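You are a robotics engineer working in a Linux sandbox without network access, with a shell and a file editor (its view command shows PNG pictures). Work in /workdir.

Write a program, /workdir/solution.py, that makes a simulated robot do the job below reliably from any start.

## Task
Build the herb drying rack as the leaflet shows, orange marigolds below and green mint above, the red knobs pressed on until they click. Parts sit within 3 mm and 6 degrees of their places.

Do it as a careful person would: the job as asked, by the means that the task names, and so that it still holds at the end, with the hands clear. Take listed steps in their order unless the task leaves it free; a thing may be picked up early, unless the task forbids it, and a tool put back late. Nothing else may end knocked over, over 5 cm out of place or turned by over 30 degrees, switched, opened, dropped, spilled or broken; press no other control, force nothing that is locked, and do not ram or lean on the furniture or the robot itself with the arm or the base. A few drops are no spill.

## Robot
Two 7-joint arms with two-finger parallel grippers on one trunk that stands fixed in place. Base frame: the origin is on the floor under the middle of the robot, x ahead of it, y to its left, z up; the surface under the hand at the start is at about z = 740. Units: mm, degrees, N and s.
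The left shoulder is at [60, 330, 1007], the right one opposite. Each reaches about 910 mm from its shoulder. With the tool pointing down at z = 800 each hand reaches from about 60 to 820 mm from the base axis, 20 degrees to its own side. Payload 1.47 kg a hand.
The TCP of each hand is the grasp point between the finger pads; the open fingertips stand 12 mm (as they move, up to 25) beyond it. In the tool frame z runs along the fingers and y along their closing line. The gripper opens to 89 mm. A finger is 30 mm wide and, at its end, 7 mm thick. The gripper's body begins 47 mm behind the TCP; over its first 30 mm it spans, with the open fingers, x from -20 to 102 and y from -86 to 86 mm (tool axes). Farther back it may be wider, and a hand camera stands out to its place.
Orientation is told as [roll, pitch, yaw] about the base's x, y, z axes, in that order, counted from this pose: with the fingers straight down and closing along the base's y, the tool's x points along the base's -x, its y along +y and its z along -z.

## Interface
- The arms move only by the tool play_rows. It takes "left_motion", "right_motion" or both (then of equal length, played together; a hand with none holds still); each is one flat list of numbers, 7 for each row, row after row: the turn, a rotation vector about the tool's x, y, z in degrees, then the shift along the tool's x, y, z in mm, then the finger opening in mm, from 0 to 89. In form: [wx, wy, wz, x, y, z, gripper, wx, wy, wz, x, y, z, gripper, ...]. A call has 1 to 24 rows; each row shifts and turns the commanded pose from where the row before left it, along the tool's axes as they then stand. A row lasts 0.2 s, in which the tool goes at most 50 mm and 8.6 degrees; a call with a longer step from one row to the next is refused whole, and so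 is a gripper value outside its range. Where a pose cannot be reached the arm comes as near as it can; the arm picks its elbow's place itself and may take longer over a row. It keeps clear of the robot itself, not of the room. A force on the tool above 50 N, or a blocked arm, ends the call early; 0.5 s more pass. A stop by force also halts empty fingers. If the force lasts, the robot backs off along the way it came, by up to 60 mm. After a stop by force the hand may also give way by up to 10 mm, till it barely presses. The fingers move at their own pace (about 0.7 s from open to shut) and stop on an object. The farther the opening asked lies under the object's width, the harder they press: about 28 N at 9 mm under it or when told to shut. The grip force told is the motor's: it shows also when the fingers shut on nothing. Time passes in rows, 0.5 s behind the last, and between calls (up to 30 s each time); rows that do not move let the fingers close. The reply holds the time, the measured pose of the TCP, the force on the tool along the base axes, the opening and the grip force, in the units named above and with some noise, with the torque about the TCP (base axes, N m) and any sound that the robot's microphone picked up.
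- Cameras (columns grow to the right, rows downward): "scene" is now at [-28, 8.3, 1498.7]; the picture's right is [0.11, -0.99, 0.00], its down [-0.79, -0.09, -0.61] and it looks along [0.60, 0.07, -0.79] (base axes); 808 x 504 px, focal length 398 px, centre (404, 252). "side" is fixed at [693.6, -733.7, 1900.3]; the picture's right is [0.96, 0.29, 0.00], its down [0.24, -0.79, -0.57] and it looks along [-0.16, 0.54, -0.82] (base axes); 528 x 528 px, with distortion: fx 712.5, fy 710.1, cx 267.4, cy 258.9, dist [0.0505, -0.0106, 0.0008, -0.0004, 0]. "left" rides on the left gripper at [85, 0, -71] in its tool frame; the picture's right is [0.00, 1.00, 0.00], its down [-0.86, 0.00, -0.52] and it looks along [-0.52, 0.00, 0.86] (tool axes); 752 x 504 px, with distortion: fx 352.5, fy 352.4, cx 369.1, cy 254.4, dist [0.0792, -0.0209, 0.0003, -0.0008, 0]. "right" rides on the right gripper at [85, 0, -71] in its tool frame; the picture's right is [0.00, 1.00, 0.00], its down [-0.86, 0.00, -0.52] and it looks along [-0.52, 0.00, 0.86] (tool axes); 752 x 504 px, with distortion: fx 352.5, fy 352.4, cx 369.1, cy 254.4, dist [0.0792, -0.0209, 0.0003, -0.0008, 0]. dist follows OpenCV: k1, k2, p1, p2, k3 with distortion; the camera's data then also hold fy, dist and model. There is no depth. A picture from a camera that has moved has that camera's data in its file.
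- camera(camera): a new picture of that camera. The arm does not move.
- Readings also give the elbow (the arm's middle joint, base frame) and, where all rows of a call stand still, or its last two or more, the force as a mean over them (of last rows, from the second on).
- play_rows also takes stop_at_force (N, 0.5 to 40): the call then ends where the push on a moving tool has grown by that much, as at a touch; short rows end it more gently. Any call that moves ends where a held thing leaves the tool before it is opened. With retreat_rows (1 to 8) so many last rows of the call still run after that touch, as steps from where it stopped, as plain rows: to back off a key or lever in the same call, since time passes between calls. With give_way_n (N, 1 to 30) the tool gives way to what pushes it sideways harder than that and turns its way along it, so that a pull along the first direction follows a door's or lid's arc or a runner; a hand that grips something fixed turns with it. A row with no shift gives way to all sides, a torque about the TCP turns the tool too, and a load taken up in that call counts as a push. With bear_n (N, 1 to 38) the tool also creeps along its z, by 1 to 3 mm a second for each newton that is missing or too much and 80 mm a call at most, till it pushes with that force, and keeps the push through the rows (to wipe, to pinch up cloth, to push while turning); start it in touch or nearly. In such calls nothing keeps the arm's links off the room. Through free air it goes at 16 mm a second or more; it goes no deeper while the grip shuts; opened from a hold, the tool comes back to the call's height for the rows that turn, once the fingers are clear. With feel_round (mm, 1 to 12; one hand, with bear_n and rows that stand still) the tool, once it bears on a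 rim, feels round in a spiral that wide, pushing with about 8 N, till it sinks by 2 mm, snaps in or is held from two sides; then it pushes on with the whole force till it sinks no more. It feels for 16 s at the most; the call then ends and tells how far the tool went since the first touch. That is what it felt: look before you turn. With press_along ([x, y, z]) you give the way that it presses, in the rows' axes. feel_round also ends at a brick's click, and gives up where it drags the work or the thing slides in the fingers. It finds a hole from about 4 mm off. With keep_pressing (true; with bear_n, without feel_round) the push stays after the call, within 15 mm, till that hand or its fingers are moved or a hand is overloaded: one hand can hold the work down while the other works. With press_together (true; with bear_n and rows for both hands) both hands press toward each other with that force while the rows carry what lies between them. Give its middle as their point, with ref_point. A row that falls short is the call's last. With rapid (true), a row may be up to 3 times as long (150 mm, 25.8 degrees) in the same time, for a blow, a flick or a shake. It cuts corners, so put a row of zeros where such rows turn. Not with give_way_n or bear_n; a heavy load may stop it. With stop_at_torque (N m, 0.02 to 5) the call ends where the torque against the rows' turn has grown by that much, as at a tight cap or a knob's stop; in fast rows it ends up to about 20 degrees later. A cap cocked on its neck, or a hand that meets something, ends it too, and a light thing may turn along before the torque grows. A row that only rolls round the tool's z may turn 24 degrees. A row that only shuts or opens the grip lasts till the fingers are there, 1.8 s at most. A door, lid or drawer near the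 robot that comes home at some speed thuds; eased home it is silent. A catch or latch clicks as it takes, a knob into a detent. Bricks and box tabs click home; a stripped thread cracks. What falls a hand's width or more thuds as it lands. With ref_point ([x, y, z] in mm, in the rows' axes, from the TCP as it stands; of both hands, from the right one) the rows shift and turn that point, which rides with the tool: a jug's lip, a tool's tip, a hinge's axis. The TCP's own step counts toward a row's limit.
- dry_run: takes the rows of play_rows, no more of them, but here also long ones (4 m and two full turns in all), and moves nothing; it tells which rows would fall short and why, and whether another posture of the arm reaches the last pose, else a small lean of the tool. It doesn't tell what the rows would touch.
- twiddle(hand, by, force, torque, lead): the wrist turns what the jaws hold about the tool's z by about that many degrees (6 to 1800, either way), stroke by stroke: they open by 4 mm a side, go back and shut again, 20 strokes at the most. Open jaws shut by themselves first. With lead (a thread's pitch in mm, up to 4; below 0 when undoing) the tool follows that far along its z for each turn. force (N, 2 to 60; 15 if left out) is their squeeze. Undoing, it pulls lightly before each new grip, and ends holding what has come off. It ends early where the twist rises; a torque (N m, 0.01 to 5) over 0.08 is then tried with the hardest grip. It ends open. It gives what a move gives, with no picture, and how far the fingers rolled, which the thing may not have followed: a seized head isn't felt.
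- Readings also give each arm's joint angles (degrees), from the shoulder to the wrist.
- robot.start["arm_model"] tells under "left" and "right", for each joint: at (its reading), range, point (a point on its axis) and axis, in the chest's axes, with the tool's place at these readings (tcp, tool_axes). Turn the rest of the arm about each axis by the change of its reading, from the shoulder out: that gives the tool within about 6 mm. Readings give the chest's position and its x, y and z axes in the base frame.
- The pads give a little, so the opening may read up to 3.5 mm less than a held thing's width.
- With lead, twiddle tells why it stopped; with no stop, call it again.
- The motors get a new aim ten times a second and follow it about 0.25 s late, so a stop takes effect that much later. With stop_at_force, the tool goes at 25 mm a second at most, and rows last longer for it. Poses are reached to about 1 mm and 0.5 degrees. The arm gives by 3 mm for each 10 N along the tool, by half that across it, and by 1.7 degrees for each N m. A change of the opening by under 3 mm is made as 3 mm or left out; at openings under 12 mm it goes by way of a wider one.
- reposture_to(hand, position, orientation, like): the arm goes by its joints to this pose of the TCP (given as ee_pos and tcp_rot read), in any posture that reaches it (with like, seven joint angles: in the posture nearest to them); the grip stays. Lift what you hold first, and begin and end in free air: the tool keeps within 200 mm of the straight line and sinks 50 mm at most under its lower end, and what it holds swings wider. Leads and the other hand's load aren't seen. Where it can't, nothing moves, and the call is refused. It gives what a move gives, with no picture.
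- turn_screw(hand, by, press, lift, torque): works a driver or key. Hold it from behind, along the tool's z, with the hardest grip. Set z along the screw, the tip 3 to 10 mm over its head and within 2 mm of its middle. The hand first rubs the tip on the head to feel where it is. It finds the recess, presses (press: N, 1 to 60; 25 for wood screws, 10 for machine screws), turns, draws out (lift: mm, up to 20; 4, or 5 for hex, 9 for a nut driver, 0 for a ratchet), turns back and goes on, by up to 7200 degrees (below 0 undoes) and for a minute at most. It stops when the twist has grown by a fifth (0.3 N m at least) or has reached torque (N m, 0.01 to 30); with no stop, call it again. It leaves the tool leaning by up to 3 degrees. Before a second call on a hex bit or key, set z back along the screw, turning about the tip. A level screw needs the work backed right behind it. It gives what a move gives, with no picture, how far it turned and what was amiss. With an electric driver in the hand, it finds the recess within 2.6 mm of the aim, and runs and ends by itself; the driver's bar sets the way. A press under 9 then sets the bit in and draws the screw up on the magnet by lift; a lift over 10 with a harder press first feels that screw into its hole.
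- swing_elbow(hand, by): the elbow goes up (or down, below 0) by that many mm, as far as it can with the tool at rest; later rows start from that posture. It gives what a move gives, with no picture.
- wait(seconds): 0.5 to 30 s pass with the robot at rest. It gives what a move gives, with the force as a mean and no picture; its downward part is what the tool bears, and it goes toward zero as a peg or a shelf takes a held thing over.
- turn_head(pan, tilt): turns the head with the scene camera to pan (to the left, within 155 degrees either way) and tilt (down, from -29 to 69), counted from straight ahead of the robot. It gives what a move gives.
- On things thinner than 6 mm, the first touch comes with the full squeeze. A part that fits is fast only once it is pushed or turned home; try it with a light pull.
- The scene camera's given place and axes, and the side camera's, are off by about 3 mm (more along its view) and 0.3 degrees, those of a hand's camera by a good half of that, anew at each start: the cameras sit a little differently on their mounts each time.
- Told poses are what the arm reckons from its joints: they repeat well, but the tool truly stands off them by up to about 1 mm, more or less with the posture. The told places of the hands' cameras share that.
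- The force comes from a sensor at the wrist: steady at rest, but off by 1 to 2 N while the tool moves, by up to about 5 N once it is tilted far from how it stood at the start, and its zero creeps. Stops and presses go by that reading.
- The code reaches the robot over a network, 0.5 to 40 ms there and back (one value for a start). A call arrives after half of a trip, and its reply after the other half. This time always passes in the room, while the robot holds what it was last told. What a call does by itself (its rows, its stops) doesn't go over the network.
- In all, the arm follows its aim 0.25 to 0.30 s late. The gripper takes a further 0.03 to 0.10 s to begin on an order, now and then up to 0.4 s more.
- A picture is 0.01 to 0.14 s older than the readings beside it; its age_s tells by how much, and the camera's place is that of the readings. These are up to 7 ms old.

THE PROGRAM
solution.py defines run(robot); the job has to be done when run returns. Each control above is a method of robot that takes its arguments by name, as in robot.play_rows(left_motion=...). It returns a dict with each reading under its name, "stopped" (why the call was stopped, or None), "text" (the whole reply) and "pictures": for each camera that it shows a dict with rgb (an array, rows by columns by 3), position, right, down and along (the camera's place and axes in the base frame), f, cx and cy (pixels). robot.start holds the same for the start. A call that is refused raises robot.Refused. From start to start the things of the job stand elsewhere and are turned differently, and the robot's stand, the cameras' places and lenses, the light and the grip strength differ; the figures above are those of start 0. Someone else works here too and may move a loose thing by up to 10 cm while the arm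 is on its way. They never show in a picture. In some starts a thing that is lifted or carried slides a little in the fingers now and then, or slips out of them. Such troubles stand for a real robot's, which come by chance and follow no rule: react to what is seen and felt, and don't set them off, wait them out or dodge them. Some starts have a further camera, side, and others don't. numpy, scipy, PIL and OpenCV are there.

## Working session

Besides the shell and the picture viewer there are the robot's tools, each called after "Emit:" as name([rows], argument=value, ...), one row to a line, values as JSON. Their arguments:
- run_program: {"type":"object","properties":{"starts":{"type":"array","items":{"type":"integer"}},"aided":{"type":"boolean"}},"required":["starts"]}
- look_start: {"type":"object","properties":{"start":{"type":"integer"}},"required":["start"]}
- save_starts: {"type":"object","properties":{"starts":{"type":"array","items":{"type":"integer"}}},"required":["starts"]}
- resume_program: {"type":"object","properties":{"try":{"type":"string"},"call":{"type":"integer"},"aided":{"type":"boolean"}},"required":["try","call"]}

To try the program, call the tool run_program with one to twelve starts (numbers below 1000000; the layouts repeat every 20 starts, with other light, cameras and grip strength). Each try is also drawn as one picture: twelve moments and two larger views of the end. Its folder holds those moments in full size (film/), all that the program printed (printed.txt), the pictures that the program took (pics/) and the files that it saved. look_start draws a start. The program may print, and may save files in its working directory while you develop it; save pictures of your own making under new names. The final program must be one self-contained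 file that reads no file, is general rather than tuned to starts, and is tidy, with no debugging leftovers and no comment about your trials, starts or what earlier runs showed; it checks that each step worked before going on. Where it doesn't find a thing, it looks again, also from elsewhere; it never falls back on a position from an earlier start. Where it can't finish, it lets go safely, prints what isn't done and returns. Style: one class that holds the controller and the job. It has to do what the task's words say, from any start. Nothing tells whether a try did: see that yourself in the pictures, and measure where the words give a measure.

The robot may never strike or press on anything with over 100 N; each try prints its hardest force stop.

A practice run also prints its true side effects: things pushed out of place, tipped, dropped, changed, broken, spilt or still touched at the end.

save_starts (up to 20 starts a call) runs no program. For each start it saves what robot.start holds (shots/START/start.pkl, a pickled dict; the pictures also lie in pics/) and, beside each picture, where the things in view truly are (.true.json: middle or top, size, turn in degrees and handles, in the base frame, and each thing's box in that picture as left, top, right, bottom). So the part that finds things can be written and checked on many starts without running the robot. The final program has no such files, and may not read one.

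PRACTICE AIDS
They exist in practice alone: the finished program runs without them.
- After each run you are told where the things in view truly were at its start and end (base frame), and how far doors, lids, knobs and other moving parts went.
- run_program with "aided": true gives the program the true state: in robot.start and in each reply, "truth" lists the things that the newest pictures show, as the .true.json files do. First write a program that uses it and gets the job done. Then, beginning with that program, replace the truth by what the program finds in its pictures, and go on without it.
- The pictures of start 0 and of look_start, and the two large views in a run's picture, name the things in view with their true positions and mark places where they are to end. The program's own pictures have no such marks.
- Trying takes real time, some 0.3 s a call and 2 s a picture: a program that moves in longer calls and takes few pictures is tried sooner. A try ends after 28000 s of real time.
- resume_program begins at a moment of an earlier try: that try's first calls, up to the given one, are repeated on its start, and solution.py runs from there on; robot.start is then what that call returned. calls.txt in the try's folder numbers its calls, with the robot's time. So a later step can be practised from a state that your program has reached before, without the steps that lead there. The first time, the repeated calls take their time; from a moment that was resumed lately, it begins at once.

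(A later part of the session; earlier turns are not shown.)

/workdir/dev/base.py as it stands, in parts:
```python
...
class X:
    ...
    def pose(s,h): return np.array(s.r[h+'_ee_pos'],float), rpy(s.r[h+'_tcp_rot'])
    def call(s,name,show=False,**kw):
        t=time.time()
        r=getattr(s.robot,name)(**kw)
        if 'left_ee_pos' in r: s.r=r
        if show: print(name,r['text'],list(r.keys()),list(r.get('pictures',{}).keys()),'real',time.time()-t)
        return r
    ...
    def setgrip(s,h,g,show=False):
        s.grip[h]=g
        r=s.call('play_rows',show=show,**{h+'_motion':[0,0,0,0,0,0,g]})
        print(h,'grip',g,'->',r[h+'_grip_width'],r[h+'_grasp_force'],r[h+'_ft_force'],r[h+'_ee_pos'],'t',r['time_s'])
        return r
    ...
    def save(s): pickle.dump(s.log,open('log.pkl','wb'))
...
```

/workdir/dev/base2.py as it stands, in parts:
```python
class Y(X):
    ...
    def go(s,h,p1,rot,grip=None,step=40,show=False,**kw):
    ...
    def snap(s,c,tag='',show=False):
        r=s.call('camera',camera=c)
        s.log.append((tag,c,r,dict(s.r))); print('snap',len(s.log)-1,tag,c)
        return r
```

```bash
cd /workdir; python3 - <<'E'
import pickle
L=pickle.load(open('runs/005_start12/log.pkl','rb'))
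for i,l in enumerate(L):
    k=[t['centre'] for t in l[2]['truth'] if 'knob' in t['name'] and t['centre'][0]<320]
    if i>24: print(i,l[0],l[3]['time_s'],k)
E
awk '$2>199 && $2<214' runs/005_start12/calls.txt
cat dev/base.py dev/base2.py > solution.py; cat >> solution.py <<'E'
def run(robot):
    x=Y(robot); x.grip={'left':50,'right':50}
    YAW={'left':60,'right':-60}
    def tail(r): return r['text'].split('head pan')[1].split('\n')[1:], [k for k in r if 'left' not in k and 'right' not in k and 'chest' not in k]
    def park(h):
        p,R=x.cmd[h]; x.go(h,[p[0],p[1],1000],R); x.go(h,[400,400 if h=='left' else -400,1000],[0,0,YAW[h]])
    h='right'; xy=(590,-273); rot=[0,0,-3]
    for k in range(3):
        x.go(h,[*xy,950],rot,grip=40); x.go(h,[*xy,875],rot); r=x.snap(h,'screen pick'); t=[t for t in r['truth'] if 'mint' in t['name']][0]; xy=t['centre'][:2]; rot=[0,0,t['yaw']+90]
        x.go(h,[*xy,875],rot); x.go(h,[*xy,774],rot); x.setgrip(h,0); x.snap(h,'screen held')
        r=x.go(h,[*xy,1000],rot,step=20); print(tail(r))
        if not r['stopped']: break
    c=(532,23); rot=[0,0,-1]
    x.go(h,[*c,1010],rot); x.snap(h,'screen hover');x.go(h,[c[0]+20,c[1],1000],rot); x.snap(h,'screen hover'); x.go(h,[*c,964],rot)
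    r=x.call('play_rows',**{h+'_motion':[0,0,0,0,0,0,0]*20},bear_n=7,give_way_n=1); print(r[h+'_ee_pos'],r[h+'_tcp_rot'],r[h+'_ft_force'],r['time_s'],tail(r)); 
    x.setgrip(h,40); x.cmd[h]=x.pose(h); x.go(h,[*c,1000],rot); x.snap(h,'done'); park(h)
    def knob(h,xy,c,mode):
        rot=[0,0,YAW[h]]
        x.go(h,[*xy,1000],rot,grip=50); x.go(h,[*xy,870],rot); r=x.snap(h,'knob pick')
        t=min([t for t in r['truth'] if 'knob' in t['name']],key=lambda t:np.hypot(*(np.array(t['centre'][:2])-xy))); xy=t['centre'][:2]
        x.go(h,[*xy,870],rot);x.go(h,[*xy,771],rot); x.setgrip(h,0); x.snap(h,'knob held'); x.go(h,[*xy,1000],rot); x.go(h,[*c,1000],rot); x.go(h,[*c,985],rot); x.snap(h,'knob hover'); x.go(h,[*c,960],rot)
        r=x.call('play_rows',**{h+'_motion':[0,0,0,0,0,0,0]*12},bear_n=7,give_way_n=1); print('set',r[h+'_ee_pos'],r[h+'_tcp_rot'],r[h+'_ft_force'],r['time_s'],tail(r)); 
        x.setgrip(h,50); x.cmd[h]=x.pose(h); x.go(h,[*c,985],rot); r=x.snap(h,'knob on'); print([t['centre'] for t in r['truth'] if 'knob' in t['name']])
        x.setgrip(h,0); x.go(h,[*c,973],rot)
        if mode=='bear':
            for f in (5,10,15,20,25,30,35):
                r=x.call('play_rows',**{h+'_motion':[0,0,0,0,0,0,0]*6},bear_n=f,keep_pressing=True); print('press',f,r[h+'_ee_pos'],r[h+'_tcp_rot'],r[h+'_ft_force'],r['time_s'],tail(r))
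        elif mode=='bear1':
            r=x.call('play_rows',**{h+'_motion':[0,0,0,0,0,0,0]*12},bear_n=34); print('press',r[h+'_ee_pos'],r[h+'_tcp_rot'],r[h+'_ft_force'],r['time_s'],tail(r)); print(r['text'])
        else:
            r=x.go(h,[*c,950],rot,step=1.5,stop_at_force=34); print(tail(r))
        x.cmd[h]=x.pose(h); x.go(h,[*c,1000],rot,grip=0);  r=x.snap(h,'knob pressed'); print([t['centre'] for t in r['truth'] if 'knob' in t['name']])
        park(h)
    knob('left',(298,114),(475.5,112),'bear')
    knob('left',(367,251),(591.5,110),'rows')
    knob('right',(358,-105),(472.5,-64),'bear1')
    x.save()
E
```

```text
25 long hover 196.1 [[298.0, 114.0, 754.0]]
26 long done 203.1 [[298.0, 114.0, 754.0]]
27 screen pick 210.1 [[298.0, 114.0, 754.0]]
28 screen hover 216.9 [[298.0, 114.0, 754.0]]
29 screen done 224.2 [[298.0, 114.0, 754.0]]
30 knob pick 232.9 [[298.0, 114.0, 754.0]]
31 knob hover 241.0 [[275.0, 69.0, 754.0]]
32 knob done 255.3 [[275.0, 69.0, 754.0]]
33 knob pick 261.0 [[275.0, 69.0, 754.0]]
34 knob hover 269.3 [[275.0, 69.0, 754.0]]
35 knob done 285.2 [[275.0, 69.0, 754.0]]
36 knob pick 292.6 [[275.0, 69.0, 754.0]]
37 knob hover 299.0 [[275.0, 69.0, 754.0]]
38 knob done 314.3 [[275.0, 69.0, 754.0]]
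39 end 317.5 [[275.0, 69.0, 754.0]]
145 200.4 s play_rows
146 202.0 s play_rows
147 203.1 s play_rows
148 203.1 s camera
149 203.9 s play_rows
150 206.4 s play_rows
151 208.6 s play_rows
152 210.1 s play_rows
153 210.1 s camera
154 211.4 s play_rows
155 212.6 s play_rows
```

Emit:
resume_program(try="runs/005_start12", call=150, aided=true)

```text
start 12: the program ran to its end; ended at 333 s after 102 calls; force stops 0; side effects: dr knob1 on the floor; dr knob3 on the floor; picture: runs/006_start12/film.png
truly, at the start (base frame, mm): drying rack base middle [532.0, 23.0, 758.0], turned 89.0 degrees; marigold screen middle [645.0, 375.0, 753.0], turned 79.0 degrees; mint screen middle [590.0, -273.0, 753.0], turned -93.0 degrees; short post middle [289.0, 177.0, 780.0], turned 48.0 degrees; long post middle [417.0, 285.0, 789.0], turned -69.0 degrees; short post middle [403.0, -67.0, 780.0], turned -101.0 degrees; long post middle [416.0, -280.0, 789.0], turned -81.0 degrees; short post middle [315.0, 308.0, 780.0], turned -166.0 degrees; long post middle [478.0, 401.0, 789.0], turned -83.0 degrees; short post middle [358.0, 90.0, 780.0], turned -11.0 degrees; long post middle [461.0, -306.0, 789.0], turned -108.0 degrees; post knob middle [298.0, 114.0, 754.0], turned -178.0 degrees; post knob middle [358.0, -105.0, 754.0], turned -57.0 degrees; post knob middle [367.0, 251.0, 754.0], turned -89.0 degrees; post knob middle [389.0, 25.0, 754.0], turned -98.0 degrees
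truly, at the end (base frame, mm): drying rack base middle [532.0, 23.0, 758.0], turned 89.0 degrees; marigold screen middle [533.0, 23.0, 825.0], turned 89.0 degrees; mint screen middle [398.0, -16.0, 765.0], turned -90.0 degrees; short post middle [475.0, 111.0, 802.0], turned 50.0 degrees; long post middle [475.0, 111.0, 877.0], turned -69.0 degrees; short post middle [589.0, -66.0, 802.0], turned -114.0 degrees; long post middle [466.0, -139.0, 751.0], turned 63.0 degrees; short post middle [473.0, -64.0, 803.0], turned -167.0 degrees; long post middle [515.0, 63.0, 829.0], turned -119.0 degrees; short post middle [591.0, 110.0, 802.0], turned -22.0 degrees; long post middle [536.0, 3.0, 825.0], turned 84.0 degrees; post knob middle [357.0, 298.0, 752.0], turned 163.0 degrees; post knob middle [373.0, -196.0, 12.0], turned 33.0 degrees; post knob middle [663.0, 69.0, 754.0], turned 103.0 degrees; post knob middle [519.0, 174.0, 12.0], turned 15.0 degrees; lavender basket middle [425.0, -775.0, 763.0], turned -90.0 degrees
[] []
snap 19 knob hover right
right to [472.5 -64.  960. ] err [-2.1 -0.6 -4.3] [-0.4  0.6 -0. ] F [0.6, 0.2, -0.3] T [-0.04, 0.11, -0.01] w 23.6 J7 -92.2 elb 1293.1 t 318.5  [] []
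set [471.9, -64.1, 953.7] [-0.4, 0.1, -60.0] [1.0, 0.2, 5.9] 321.5 ([], ['stopped', 'text', 'time_s', 'head pan, tilt', 'truth', 'pictures'])
right grip 50 -> 50.0 0.1 [0.6, 0.1, -0.3] [472.0, -64.1, 953.9] t 323.1
right to [472.5 -64.  985. ] err [-1.7  0.  -3.9] [-0.1  0.4  0.1] F [0.8, 0.3, -0.5] T [-0.05, 0.14, -0.01] w 50.0 J7 -90.8 elb 1295.9 t 324.0  [] []
snap 20 knob on right
[[357.0, 298.0, 752.0], [474.0, -64.0, 940.0], [663.0, 69.0, 754.0], [389.0, 25.0, 754.0]]
right grip 0 -> 0.0 18.6 [0.9, 0.4, -0.5] [470.8, -64.2, 981.0] t 325.1
right to [472.5 -64.  973. ] err [-0.5  0.4 -1.6] [0.  0.1 0. ] F [2.0, 0.5, 4.1] T [-0.04, 0.1, -0.02] w 0.0 J7 -91.3 elb 1295.1 t 325.9  [] []
press [470.8, -64.6, 916.8] [-0.4, 0.1, -59.9] [1.0, 0.1, -0.1] 328.9 (['heard: thud, thud, thud'], ['stopped', 'text', 'time_s', 'head pan, tilt', 'heard', 'truth', 'pictures'])
time_s: 328.9
left_ee_pos: [399.7, 399.6, 998.3]
left_tcp_rot: [0.3, 0.1, 60.1]
left_ft_force: [-0.7, -0.2, 0.0]
left_mean force: [-0.78, -0.23, -0.05]
left_ft_torque: [0.03, -0.09, 0.01]
left_grip_width: 0.0
left_grasp_force: 18.5
left_joint angles: [-123.3, 46.6, 128.2, 133.2, -35.2, 82.1, -98.6]
left_elbow: [-10.0, 511.9, 1232.0]
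right_ee_pos: [470.8, -64.6, 916.8]
right_tcp_rot: [-0.4, 0.1, -59.9]
right_ft_force: [1.0, 0.1, -0.1]
right_mean force: [1.89, 0.21, 9.75]
right_ft_torque: [-0.02, 0.17, -0.01]
right_grip_width: 0.0
right_grasp_force: 18.9
right_joint angles: [79.4, 10.3, -48.8, 116.9, 9.4, 57.0, -94.2]
right_elbow: [115.0, -252.1, 1288.9]
right joints allow a turn about the tool's z of: [300.0, -80.0]
chest position: [0.1, -0.0, 1007.0]
chest axes: [[1.0, 0.0, 0.0], [0.0, 1.0, 0.0], [0.0, 0.0, 1.0]]
head pan, tilt: [5.3, 54.7]
heard: thud, thud, thud
right to [ 472.5  -64.  1000. ] err [-0.6 -0.4  0.8] [ 0.2  0.1 -0. ] F [0.7, 0.6, 0.2] T [-0.08, 0.14, 0.0] w 0.0 J7 -89.8 elb 1297.1 t 330.0  [] []
snap 21 knob pressed right
[[357.0, 298.0, 752.0], [297.0, -182.0, 12.0], [663.0, 69.0, 754.0], [519.0, 174.0, 12.0]]
right to [ 472.5  -64.  1000. ] err [-0.4 -0.5  0.5] [0.1 0.2 0. ] F [0.6, 0.2, -0.4] T [-0.03, 0.12, -0.01] w 0.0 J7 -89.9 elb 1297.0 t 330.8  [] []
right to [ 400 -400 1000] err [-1.4  0.1 -0.4] [ 0.1 -0.1 -0. ] F [0.7, 0.4, -0.5] T [-0.07, 0.13, -0.02] w 0.0 J7 -100.2 elb 1236.9 t 333.1  [] []
```

```bash
cd /workdir/runs/006_start12; sed -e 's/the force on the tool changed by as much as was asked; the commanded pose now lies on the row.s line, as far along as the tool got/FORCE/' -e 's/elb [0-9.]*//' -e "s/\['stopped', 'text.*//" printed.txt | cut -c1-230 | head -62
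```

```text
right to [ 590 -273  950] err [ 0.9 -0.6 -1.6] [ 0.2  0.1 -0.1] F [0.4, 0.0, -0.2] T [0.0, 0.09, -0.01] w 39.6 J7 -157.2  t 208.7  [] []
right to [ 590 -273  875] err [ 0.2 -0.3 -0.8] [ 0.2  0.1 -0.2] F [0.7, -0.2, -0.3] T [0.02, 0.12, -0.01] w 39.6 J7 -153.3  t 209.8  [] []
snap 0 screen pick right
right to [ 590. -273.  875.] err [ 0.4 -0.5 -0.4] [ 0.2 -0.  -0.2] F [0.7, -0.2, -0.3] T [0.03, 0.12, 0.0] w 39.6 J7 -153.3  t 210.7  [] []
right to [ 590. -273.  774.] err [ 0.4  0.5 -0.4] [ 0.2 -0.  -0.1] F [1.4, 0.2, 0.0] T [-0.03, 0.21, -0.02] w 39.6 J7 -146.8  t 211.8  [] []
right grip 0 -> 14.0 22.8 [0.7, 0.0, -0.3] [590.1, -273.6, 773.1] t 213.0
snap 1 screen held right
right to [ 590. -273. 1000.] err [  -0.3   -0.7 -154.9] [ 0.2  0.1 -0.1] F [0.6, -0.2, -0.5] T [0.01, 0.11, -0.01] w 0.0 J7 -151.7  t 214.4  ['stopped in row 4 (right hand): the held thing left the tool; the commanded pose is now 
(['stopped in row 4 (right hand): the held thing left the tool; the commanded pose is now the measured one'], 
right to [ 590. -273.  950.] err [-0.2 -0.5  0.4] [ 0.2 -0.  -0.1] F [0.8, 0.0, -0.4] T [-0.02, 0.14, -0.01] w 40.0 J7 -157.5  t 215.5  [] []
right to [ 590. -273.  875.] err [0.2 0.1 0. ] [ 0.1  0.1 -0.1] F [0.8, -0.1, -0.2] T [0.01, 0.12, -0.01] w 40.0 J7 -153.4  t 216.6  [] []
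snap 2 screen pick right
right to [ 590. -272.  875.] err [-0.3 -0.2  0.4] [ 0.2  0.1 -0.1] F [0.7, 0.1, -0.3] T [-0.02, 0.13, -0.01] w 40.0 J7 -153.3  t 217.4  [] []
right to [ 590. -272.  774.] err [-0.3  0.1  0.5] [ 0.1  0.2 -0.1] F [0.6, -0.8, 0.0] T [0.0, 0.16, 0.0] w 40.3 J7 -146.9  t 218.6  [] []
right grip 0 -> 14.0 23.1 [0.6, -0.2, -0.2] [589.8, -271.8, 774.1] t 219.7
snap 3 screen held right
right to [ 590. -272. 1000.] err [-0.2 -0.6  0.4] [ 0.1  0.1 -0.1] F [0.4, -0.2, -1.1] T [0.02, 0.08, -0.01] w 14.0 J7 -158.9  t 222.7  [] []
([], 
right to [ 532   23 1010] err [ 1.5 -0.5  1. ] [ 0.2  0.1 -0.1] F [0.4, -0.1, -0.7] T [0.03, 0.06, 0.0] w 14.0 J7 -123.0  t 224.9  [] []
snap 4 screen hover right
right to [ 552   23 1000] err [0.9 0.3 0.6] [ 0.2  0.1 -0. ] F [0.8, 0.5, -1.1] T [-0.05, 0.1, -0.01] w 14.0 J7 -123.4  t 225.7  [] []
snap 5 screen hover right
right to [532  23 964] err [ 1.  -0.8  0.2] [ 0.1 -0.1 -0.2] F [0.5, -0.6, -1.0] T [0.07, 0.09, -0.01] w 14.0 J7 -119.9  t 226.7  [] []
[533.1, 23.5, 960.2] [0.0, 0.2, -1.1] [0.2, -1.2, 7.4] 231.2 ([], 
right grip 40 -> 40.3 0.1 [0.6, -0.2, -0.2] [533.0, 23.5, 960.2] t 232.8
right to [ 532   23 1000] err [ 0.  -0.9 -5. ] [ 0.   0.4 -0.2] F [0.8, -0.2, -0.4] T [0.03, 0.15, -0.02] w 40.3 J7 -120.7  t 233.5  [] []
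snap 6 done right
right to [ 532.   23. 1000.] err [-0.1 -1.  -4.8] [-0.1  0.3 -0.2] F [0.6, -0.1, -0.3] T [0.01, 0.12, -0.02] w 40.3 J7 -120.7  t 234.3  [] []
right to [ 400 -400 1000] err [-2.  -0.8 -2.7] [-0.2  0.5  0. ] F [0.8, 0.4, -0.1] T [-0.03, 0.14, -0.01] w 40.3 J7 -96.9  t 237.3  [] []
left to [ 298  114 1000] err [-0.2  0.8 -0.3] [0.1 0.  0. ] F [-0.7, 0.0, 0.0] T [0.02, -0.1, 0.0] w 49.7 J7 -62.7  t 240.2  [] []
left to [298 114 870] err [-0.5  0.2 -0.1] [0.1 0.  0. ] F [-0.7, 0.0, 0.2] T [0.0, -0.09, 0.0] w 49.7 J7 -63.5  t 242.3  [] []
snap 7 knob pick left
left to [298. 114. 870.] err [-0.4  0.1  0. ] [0.1 0.  0.1] F [-0.6, 0.0, 0.1] T [0.01, -0.08, 0.0] w 49.7 J7 -63.5  t 243.1  [] []
left to [298. 114. 771.] err [0.1 0.3 0.9] [0.1 0.  0.1] F [-0.4, -0.4, 0.5] T [0.05, -0.06, 0.0] w 49.7 J7 -72.7  t 244.4  [] []
left grip 0 -> 23.6 23.4 [-0.6, 0.0, -0.2] [297.8, 114.2, 771.4] t 245.5
snap 8 knob held left
left to [ 298.  114. 1000.] err [-0.9  0.6  1.1] [ 0.1 -0.   0.1] F [-0.8, 0.0, 0.0] T [0.01, -0.11, -0.01] w 23.6 J7 -62.2  t 247.3  [] []
left to [ 475.5  112.  1000. ] err [-0.8  0.1  0.8] [ 0.1 -0.1  0. ] F [-0.8, -0.2, 0.1] T [0.04, -0.11, 0.0] w 23.6 J7 -90.7  t 249.0  [] []
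left to [475.5 112.  985. ] err [-0.7  0.2  0.8] [0.1 0.  0.1] F [-0.6, 0.1, 0.5] T [-0.01, -0.08, 0.0] w 23.6 J7 -91.3  t 249.8  [] []
snap 9 knob hover left
left to [475.5 112.  960. ] err [ 1.9 -0.8  9. ] [-0.3 -0.3  0. ] F [-2.2, 0.6, 14.2] T [0.04, -0.07, 0.01] w 23.6 J7 -92.5  t 250.6  [] []
set [475.6, 111.9, 969.0] [-0.2, 0.0, 60.0] [-1.0, 0.1, 6.1] 253.5 ([], 
left grip 50 -> 50.0 0.0 [-0.8, -0.1, 0.2] [475.5, 111.8, 969.0] t 254.9
left to [475.5 112.  985. ] err [-0.9  0.7 -3.5] [0.2 0.2 0.1] F [-0.8, -0.1, 0.0] T [0.03, -0.11, 0.0] w 50.0 J7 -91.5  t 256.4  [] []
snap 10 knob on left
[[476.0, 112.0, 956.0], [358.0, -105.0, 754.0], [367.0, 251.0, 754.0], [389.0, 25.0, 754.0]]
left grip 0 -> 23.9 22.5 [-0.7, -0.1, 0.1] [474.6, 113.0, 980.9] t 257.6
left to [475.5 112.  973. ] err [1.7 0.1 4.5] [-0.2 -0.1  0. ] F [-2.4, 0.8, 14.8] T [0.0, -0.06, -0.01] w 23.6 J7 -92.2  t 258.4  [] []
press 5 [476.2, 112.8, 977.6] [0.0, 0.0, 60.0] [-1.0, -0.2, 5.0] 260.1 ([], 
press 10 [476.2, 112.6, 977.5] [-0.1, 0.0, 60.1] [-1.5, 0.2, 10.1] 261.9 ([], 
press 15 [477.3, 112.6, 977.3] [-0.3, 0.1, 60.0] [-2.4, 0.6, 14.9] 263.6 ([], 
press 20 [476.9, 112.8, 969.2] [-0.3, 0.1, 60.0] [-1.5, 0.8, 14.7] 265.4 ([], 
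press 25 [478.5, 111.6, 967.0] [-0.3, 0.0, 60.1] [-3.1, 1.8, 25.1] 267.1 ([], 
press 30 [479.0, 111.4, 966.9] [-0.5, 0.1, 60.1] [-3.3, 2.0, 29.7] 268.9 ([], 
press 35 [479.3, 110.8, 967.0] [-0.6, 0.2, 60.1] [-3.4, 1.9, 34.9] 270.6 ([], 
left to [ 475.5  112.  1000. ] err [ -4.4   2.  -20.2] [0.7 0.4 0. ] F [-0.6, 0.1, 0.4] T [-0.03, -0.08, 0.0] w 23.6 J7 -90.6  t 271.4  [] []
snap 11 knob pressed left
[[470.0, 113.0, 969.0], [358.0, -105.0, 754.0], [367.0, 251.0, 754.0], [389.0, 25.0, 754.0]]
left to [ 475.5  112.  1000. ] err [ -4.2   2.2 -20.1] [0.7 0.4 0.1] F [-0.7, 0.3, 0.4] T [-0.06, -0.09, 0.01] w 23.6 J7 -90.7  t 272.2  [] []
left to [ 400  400 1000] err [ -3.1   1.6 -15.7] [0.7 0.4 0.1] F [-0.6, 0.1, 0.3] T [-0.02, -0.09, 0.0] w 23.6 J7 -99.3  t 275.1  [] []
left to [ 367  251 1000] err [ -3.8   3.3 -17. ] [0.7 0.4 0.1] F [-0.6, 0.0, 0.1] T [0.0, -0.07, 0.0] w 50.0 J7 -81.4  t 277.2  ['heard: thud'] ['heard: thud']
left to [367 251 870] err [ -5.6   3.3 -17. ] [0.7 0.4 0.1] F [-0.8, -0.1, 0.3] T [0.01, -0.1, 0.01] w 50.0 J7 -81.0  t 279.3  [] []
```

View /workdir/runs/006_start12/film.png

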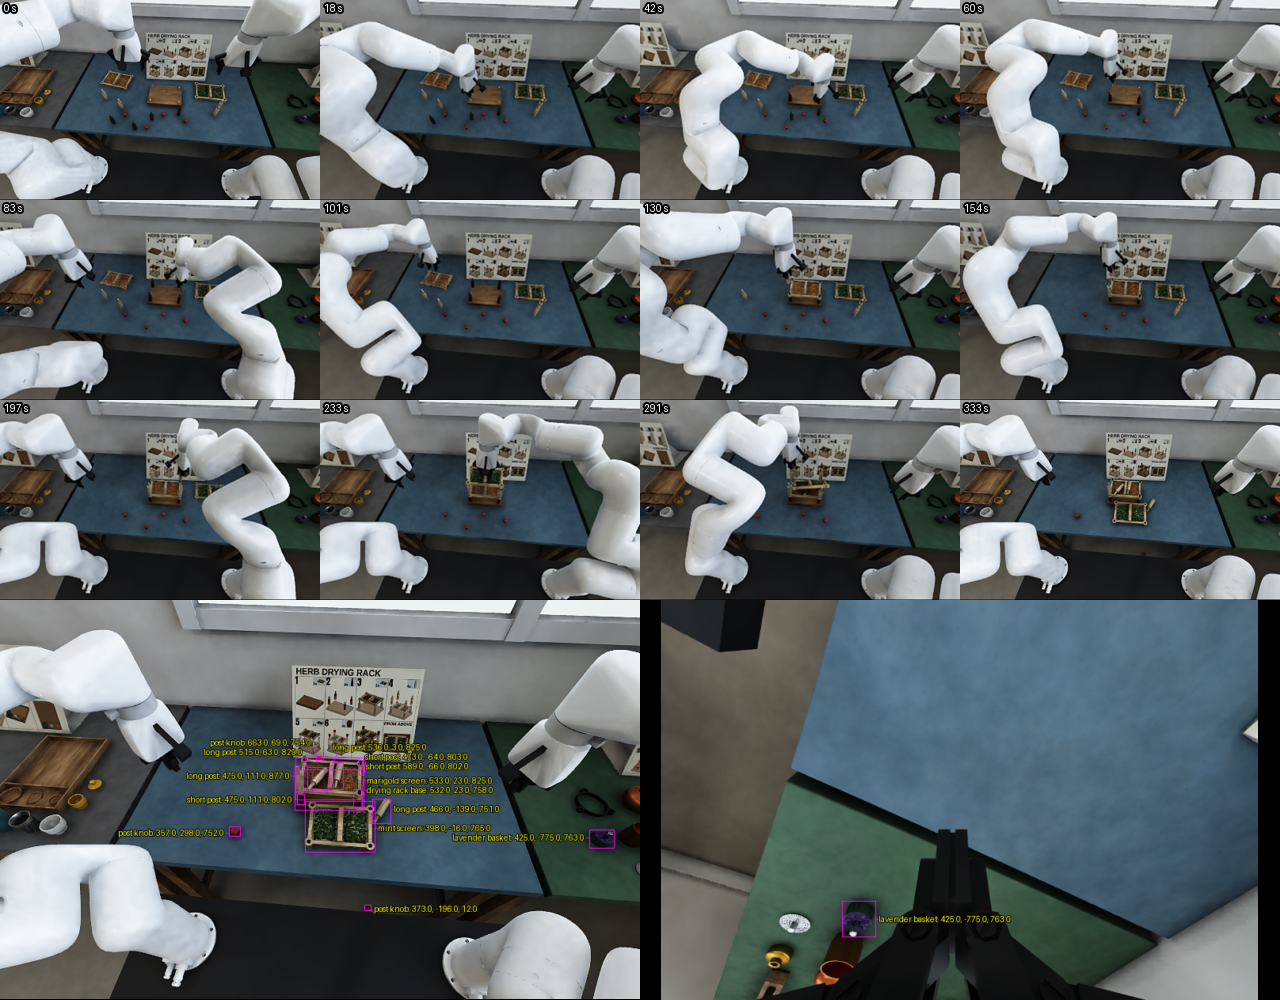

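```bash
cd /workdir && ls -R src dev | head -40 && cat src/a_geom.py && cat solution.py
```

```text
dev:
base.py
base2.py
camu.py
mont.py
t_fit0.py

src:
a_geom.py
"""Builds the herb drying rack: short posts, marigold screen, long posts, mint screen, knobs.

Lengths are in mm, angles in degrees, forces in N. A pose is a 4 x 4 matrix.
A part's own frame has its origin in the middle of its foot, with z up.
"""
from types import SimpleNamespace

import cv2
import numpy as np
from scipy.spatial.transform import Rotation

UP = np.array([0.0, 0.0, 1.0])
TABLE = 740.0

# ---------------------------------------------------------------- shapes
# A shape is a list of solids: blocks, and turned pieces given by their (radius, height) profile.


def block(x, y, z):
    """A box between the limits x, y and z."""
    low, high = np.array([x, y, z], float).T
    return SimpleNamespace(profile=None, low=low, high=high)


def turned(profile, x=0.0, y=0.0, bore=0.0):
    """A solid of revolution about an upright axis; bore is the radius of a hole in its top."""
    return SimpleNamespace(profile=np.array(profile, float), centre=np.array([x, y, 0.0]), bore=bore)


def post_profile(body):
    return [(10.5, 0), (10.5, body), (5, body), (5, body + TENON - 1.8), (3.2, body + TENON)]


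CORNERS = np.array([(88.0, 58.0), (-88.0, 58.0), (-88.0, -58.0), (88.0, -58.0)])
PLATE, PEG, RING, BAR, TENON = 22.0, 15.0, 16.0, 26.0, 28.0
BODY = {"short": 53.0, "long": 70.0}
SCREEN = ([turned([(12, 0), (12, RING)], x, y, bore=6.0) for x, y in CORNERS]
          + [block((-88, 88), (y - 5, y + 5), (0, RING - 0.5)) for y in (-58, 58)]
          + [block((x - 5, x + 5), (-58, 58), (0, RING - 0.5)) for x in (-88, 88)]
          + [block((-7, 7), (-53, 53), (0, BAR)), block((-88, 88), (-58, 58), (0, 4))])
SHAPES = {
    "base": [block((-106, 106), (-76, 76), (0, PLATE))]
    + [turned([(5, PLATE), (5, PLATE + PEG - 1.8), (3.2, PLATE + PEG)], x, y) for x, y in CORNERS],
    "short": [turned(post_profile(BODY["short"]))],
    "long": [turned(post_profile(BODY["long"]))],
    "knob": [turned([(10, 0), (10, 13), (12, 15), (12, 23), (6, 28)])],
    "marigold": SCREEN,
    "mint": SCREEN,
}

# ---------------------------------------------------------------- poses


def pose(position=(0, 0, 0), turn=None):
    matrix = np.eye(4)
    matrix[:3, 3] = position
    if turn is not None:
        matrix[:3, :3] = turn
    return matrix


def rotation(vector):
    return Rotation.from_rotvec(np.asarray(vector, float), degrees=True).as_matrix()


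def rotation_vector(turn):
    return Rotation.from_matrix(turn).as_rotvec(degrees=True)


def standing(x, y, yaw=0.0, z=TABLE):
    return pose((x, y, z), rotation(UP * yaw))


def inverse(matrix):
    return pose(-matrix[:3, :3].T @ matrix[:3, 3], matrix[:3, :3].T)


def apply(matrix, points):
    return np.asarray(points, float) @ matrix[:3, :3].T + matrix[:3, 3]


def unit(vectors):
    vectors = np.asarray(vectors, float)
    return vectors / np.maximum(np.linalg.norm(vectors, axis=-1, keepdims=True), 1e-9)


def heading(vector):
    return float(np.degrees(np.arctan2(vector[1], vector[0])))


def wrap(angle, period=360.0):
    return (angle + period / 2) % period - period / 2


def angle_between(a, b):
    return float(np.degrees(np.arccos(np.clip(unit(a) @ unit(b), -1, 1))))

# ---------------------------------------------------------------- solid geometry


def hidden(shape, points, eye, margin=-0.15):
    """Which points does the shape, grown by the margin, hide from the eye? (In the shape's frame.)"""
    ray = eye - points
    ray = np.where(np.abs(ray) < 1e-6, 1e-6, ray)
    covered = np.zeros(len(points), bool)
    for solid in shape:
        if solid.profile is None:
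            a, b = (solid.low - margin - points) / ray, (solid.high + margin - points) / ray
            covered |= np.maximum(np.minimum(a, b).max(1), 0) < np.minimum(np.maximum(a, b).min(1), 1)
            continue
        start = points - solid.centre
        for (r0, z0), (r1, z1) in zip(solid.profile, solid.profile[1:]):
            if z1 == z0:
                continue
            a, b = (z0 - margin - start[:, 2]) / ray[:, 2], (z1 + margin - start[:, 2]) / ray[:, 2]
            enter, leave = np.maximum(np.minimum(a, b), 0), np.minimum(np.maximum(a, b), 1)
            slope = (r1 - r0) / (z1 - z0)
            radius, growth = r0 + margin + slope * (start[:, 2] - z0), slope * ray[:, 2]
            qa = (ray[:, :2] ** 2).sum(1) - growth ** 2
            qb = (ray[:, :2] * start[:, :2]).sum(1) - radius * growth
            qc = (start[:, :2] ** 2).sum(1) - radius ** 2
            nearest = np.clip(-qb / np.maximum(qa, 1e-9), enter, leave)
            inside = np.min([qa * t * t + 2 * qb * t + qc for t in (enter, nearest, leave)], axis=0) < 0
            covered |= inside & (enter < leave)
    return covered


def distance(shape, points):
    """Signed distance of points from a shape. (In the shape's frame.)"""
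    nearest = np.full(len(points), np.inf)
    for solid in shape:
        if solid.profile is None:
            gaps = [np.maximum(solid.low - points, points - solid.high)]
        else:
            radial, z = np.linalg.norm((points - solid.centre)[:, :2], axis=1), points[:, 2]
            gaps = [np.c_[radial - max(r0, r1), np.maximum(z0 - z, z - z1)]
                    for (r0, z0), (r1, z1) in zip(solid.profile, solid.profile[1:]) if z1 > z0]
        for gap in gaps:
            nearest = np.minimum(nearest, np.linalg.norm(np.maximum(gap, 0), axis=1) + np.minimum(gap.max(1), 0))
    return nearest


def outline(shape, eye, spacing):
    """Points and tangents along the edges of a shape that the eye sees. (In the shape's frame.)"""
    points, tangents = [np.empty((0, 3))], [np.empty((0, 3))]

    def line(a, b, step):
        count = max(1, int(np.linalg.norm(b - a) / step))
        points.append(a + np.outer((np.arange(count) + 0.5) / count, b - a))
        tangents.append(np.tile(unit(b - a), (count, 1)))

    def circle(centre, radius, faces=None):
        count = max(12, int(2 * np.pi * radius / spacing * 1.5))
        angles = (np.arange(count) + 0.5) * 2 * np.pi / count
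        radial = np.c_[np.cos(angles), np.sin(angles), np.zeros(count)]
        rim, keep = centre + radius * radial, np.ones(count, bool)
        if faces is not None:
            below, above = (((eye - rim) * (radial * out + UP * up)).sum(1) > 0 for out, up in faces)
            keep = below != above
        points.append(rim[keep])
        tangents.append(np.cross(UP, radial)[keep])

    for solid in shape:
        if solid.profile is None:
            (x0, y0, z0), (x1, y1, z1) = solid.low, solid.high
            top = np.array([(x0, y0, z1), (x1, y0, z1), (x1, y1, z1), (x0, y1, z1)])
            for a, b in zip(top, np.roll(top, 1, 0)):
                line(a, b, spacing * 3)
            continue
        profile, local = solid.profile, eye - solid.centre
        closed = np.vstack([(0, profile[0, 1]), profile, (0, profile[-1, 1])])
        faces = np.diff(closed, axis=0)[:, ::-1] * (1, -1)
        for (radius, z), below, above in zip(profile, faces, faces[1:]):
            if below[0] * above[1] > below[1] * above[0]:
                whole = solid.bore and z == profile[-1, 1]
                circle(solid.centre + UP * z, radius, None if whole else (below, above))
        if solid.bore:
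            circle(solid.centre + UP * profile[-1, 1], solid.bore)
        for (r0, z0), (r1, z1) in zip(profile, profile[1:]):
            if z1 - z0 < 3:
                continue
            cosine = (r0 + (r1 - r0) / (z1 - z0) * (local[2] - z0)) / max(np.hypot(*local[:2]), 1e-6)
            for side in (-1, 1) if abs(cosine) < 1 else ():
                angle = np.arctan2(local[1], local[0]) + side * np.arccos(cosine)
                radial = np.array([np.cos(angle), np.sin(angle), 0])
                line(solid.centre + radial * r0 + UP * z0, solid.centre + radial * r1 + UP * z1, spacing)
    points, tangents = np.vstack(points), np.vstack(tangents)
    seen = ~hidden(shape, points, eye)
    return points[seen], tangents[seen]

import numpy as np, cv2, pickle, time
from scipy.spatial.transform import Rotation as Rot
R0=np.diag([-1.,1.,-1.])
def rpy(r): return Rot.from_euler('xyz',r,degrees=True).as_matrix()@R0
def to_rpy(R): return Rot.from_matrix(R@R0.T).as_euler('xyz',degrees=True)
class X:
    def __init__(s,robot):
        s.robot=robot; s.r=robot.start; s.grip={'left':89,'right':89}; s.log=[]
    def pose(s,h): return np.array(s.r[h+'_ee_pos'],float), rpy(s.r[h+'_tcp_rot'])
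    def call(s,name,show=False,**kw):
        t=time.time()
        r=getattr(s.robot,name)(**kw)
        if 'left_ee_pos' in r: s.r=r
        if show: print(name,r['text'],list(r.keys()),list(r.get('pictures',{}).keys()),'real',time.time()-t)
        return r
    def rows(s,h,p1,R1,grip=None,step=40,astep=8,n=None):
        p,R=s.pose(h); g=s.grip[h] if grip is None else grip; s.grip[h]=g
        w=Rot.from_matrix(R.T@R1).as_rotvec(degrees=True); d=np.array(p1)-p
        n=n or max(1,int(np.ceil(max(np.linalg.norm(d)/step,np.linalg.norm(w)/astep))))
        out=[]
        for i in range(n):
            out.append([*(w/n),*(R.T@d/n),g]); R=R@Rot.from_rotvec(w/n,degrees=True).as_matrix()
        return out
    def go(s,h,p1,rot,grip=None,step=40,show=False,**kw):
        R1=rpy(rot) if np.ndim(rot)==1 else rot
        rows=s.rows(h,p1,R1,grip,step)
        for i in range(0,len(rows),24):
            r=s.call('play_rows',show=show,**{h+'_motion':[float(v) for x in rows[i:i+24] for v in x]},**kw)
            if r['stopped']: break
        print(h,'to',np.round(p1,1),np.round(to_rpy(R1),1),'->',r[h+'_ee_pos'],r[h+'_tcp_rot'],'F',r[h+'_ft_force'],'w',r[h+'_grip_width'],r[h+'_grasp_force'],'q',r[h+'_joint angles'],r['stopped'],'t',r['time_s'])
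        return r
    def setgrip(s,h,g,show=False):
        s.grip[h]=g
        r=s.call('play_rows',show=show,**{h+'_motion':[0,0,0,0,0,0,g]})
        print(h,'grip',g,'->',r[h+'_grip_width'],r[h+'_grasp_force'],r[h+'_ft_force'],r[h+'_ee_pos'],'t',r['time_s'])
        return r
    def snap(s,c,tag='',show=False):
        r=s.call('camera',show=show,camera=c)
        s.log.append((tag,c,r)); print('snap',len(s.log)-1,tag,c)
        return r
    def save(s): pickle.dump(s.log,open('log.pkl','wb'))
    def things(s,name):
        return [t for t in s.robot.start['truth'] if t['name']==name]
class Y(X):
    def __init__(s,robot):
        super().__init__(robot); s.cmd={h:s.pose(h) for h in('left','right')}
    def rows(s,h,p1,R1,grip=None,step=40,astep=8,n=None):
        p,R=s.cmd[h]; g=s.grip[h] if grip is None else grip; s.grip[h]=g
        w=Rot.from_matrix(R.T@R1).as_rotvec(degrees=True); d=np.array(p1)-p
        n=n or max(1,int(np.ceil(max(np.linalg.norm(d)/step,np.linalg.norm(w)/astep))))
        out=[]
        for i in range(n):
            out.append([*(w/n),*(R.T@d/n),g]); R=R@Rot.from_rotvec(w/n,degrees=True).as_matrix()
        s.cmd[h]=(np.array(p1,float),R1)
        return out
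    def go(s,h,p1,rot,grip=None,step=40,show=False,**kw):
        R1=rpy(rot) if np.ndim(rot)==1 else rot
        rows=s.rows(h,p1,R1,grip,step)
        for i in range(0,len(rows),24):
            r=s.call('play_rows',**{h+'_motion':[float(v) for x in rows[i:i+24] for v in x]},**kw)
            if r['stopped']: break
        p,R=s.pose(h)
        extra=r['text'].split('head pan')[1].split('\n',1)[1:] 
        print(h,'to',np.round(p1,1),'err',np.round(p-p1,1),np.round(Rot.from_matrix(R@R1.T).as_rotvec(degrees=True),1),'F',r[h+'_ft_force'],'T',r[h+'_ft_torque'],'w',r[h+'_grip_width'],'J7',r[h+'_joint angles'][6],'elb',r[h+'_elbow'][2],'t',r['time_s'],kw or '',extra,[l for l in r['text'].split('\n') if 'sound' in l or 'heard' in l])
        if r['stopped'] or 'bear_n' in kw or 'give_way_n' in kw: s.cmd[h]=(p,R1)
        return r
    def snap(s,c,tag='',show=False):
        r=s.call('camera',camera=c)
        s.log.append((tag,c,r,dict(s.r))); print('snap',len(s.log)-1,tag,c)
        return r
def run(robot):
    x=Y(robot); x.grip={'left':50,'right':50}
    YAW={'left':60,'right':-60}
    def tail(r): return r['text'].split('head pan')[1].split('\n')[1:], [k for k in r if 'left' not in k and 'right' not in k and 'chest' not in k]
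    def park(h):
        p,R=x.cmd[h]; x.go(h,[p[0],p[1],1000],R); x.go(h,[400,400 if h=='left' else -400,1000],[0,0,YAW[h]])
    h='right'; xy=(590,-273); rot=[0,0,-3]
    for k in range(3):
        x.go(h,[*xy,950],rot,grip=40); x.go(h,[*xy,875],rot); r=x.snap(h,'screen pick'); t=[t for t in r['truth'] if 'mint' in t['name']][0]; xy=t['centre'][:2]; rot=[0,0,t['yaw']+90]
        x.go(h,[*xy,875],rot); x.go(h,[*xy,774],rot); x.setgrip(h,0); x.snap(h,'screen held')
        r=x.go(h,[*xy,1000],rot,step=20); print(tail(r))
        if not r['stopped']: break
    c=(532,23); rot=[0,0,-1]
    x.go(h,[*c,1010],rot); x.snap(h,'screen hover');x.go(h,[c[0]+20,c[1],1000],rot); x.snap(h,'screen hover'); x.go(h,[*c,964],rot)
    r=x.call('play_rows',**{h+'_motion':[0,0,0,0,0,0,0]*20},bear_n=7,give_way_n=1); print(r[h+'_ee_pos'],r[h+'_tcp_rot'],r[h+'_ft_force'],r['time_s'],tail(r)); 
    x.setgrip(h,40); x.cmd[h]=x.pose(h); x.go(h,[*c,1000],rot); x.snap(h,'done'); park(h)
    def knob(h,xy,c,mode):
        rot=[0,0,YAW[h]]
        x.go(h,[*xy,1000],rot,grip=50); x.go(h,[*xy,870],rot); r=x.snap(h,'knob pick')
        t=min([t for t in r['truth'] if 'knob' in t['name']],key=lambda t:np.hypot(*(np.array(t['centre'][:2])-xy))); xy=t['centre'][:2]
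        x.go(h,[*xy,870],rot);x.go(h,[*xy,771],rot); x.setgrip(h,0); x.snap(h,'knob held'); x.go(h,[*xy,1000],rot); x.go(h,[*c,1000],rot); x.go(h,[*c,985],rot); x.snap(h,'knob hover'); x.go(h,[*c,960],rot)
        r=x.call('play_rows',**{h+'_motion':[0,0,0,0,0,0,0]*12},bear_n=7,give_way_n=1); print('set',r[h+'_ee_pos'],r[h+'_tcp_rot'],r[h+'_ft_force'],r['time_s'],tail(r)); 
        x.setgrip(h,50); x.cmd[h]=x.pose(h); x.go(h,[*c,985],rot); r=x.snap(h,'knob on'); print([t['centre'] for t in r['truth'] if 'knob' in t['name']])
        x.setgrip(h,0); x.go(h,[*c,973],rot)
        if mode=='bear':
            for f in (5,10,15,20,25,30,35):
                r=x.call('play_rows',**{h+'_motion':[0,0,0,0,0,0,0]*6},bear_n=f,keep_pressing=True); print('press',f,r[h+'_ee_pos'],r[h+'_tcp_rot'],r[h+'_ft_force'],r['time_s'],tail(r))
        elif mode=='bear1':
            r=x.call('play_rows',**{h+'_motion':[0,0,0,0,0,0,0]*12},bear_n=34); print('press',r[h+'_ee_pos'],r[h+'_tcp_rot'],r[h+'_ft_force'],r['time_s'],tail(r)); print(r['text'])
        else:
            r=x.go(h,[*c,950],rot,step=1.5,stop_at_force=34); print(tail(r))
        x.cmd[h]=x.pose(h); x.go(h,[*c,1000],rot,grip=0);  r=x.snap(h,'knob pressed'); print([t['centre'] for t in r['truth'] if 'knob' in t['name']])
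        park(h)
    knob('left',(298,114),(475.5,112),'bear')
    knob('left',(367,251),(591.5,110),'rows')
    knob('right',(358,-105),(472.5,-64),'bear1')
    x.save()
```

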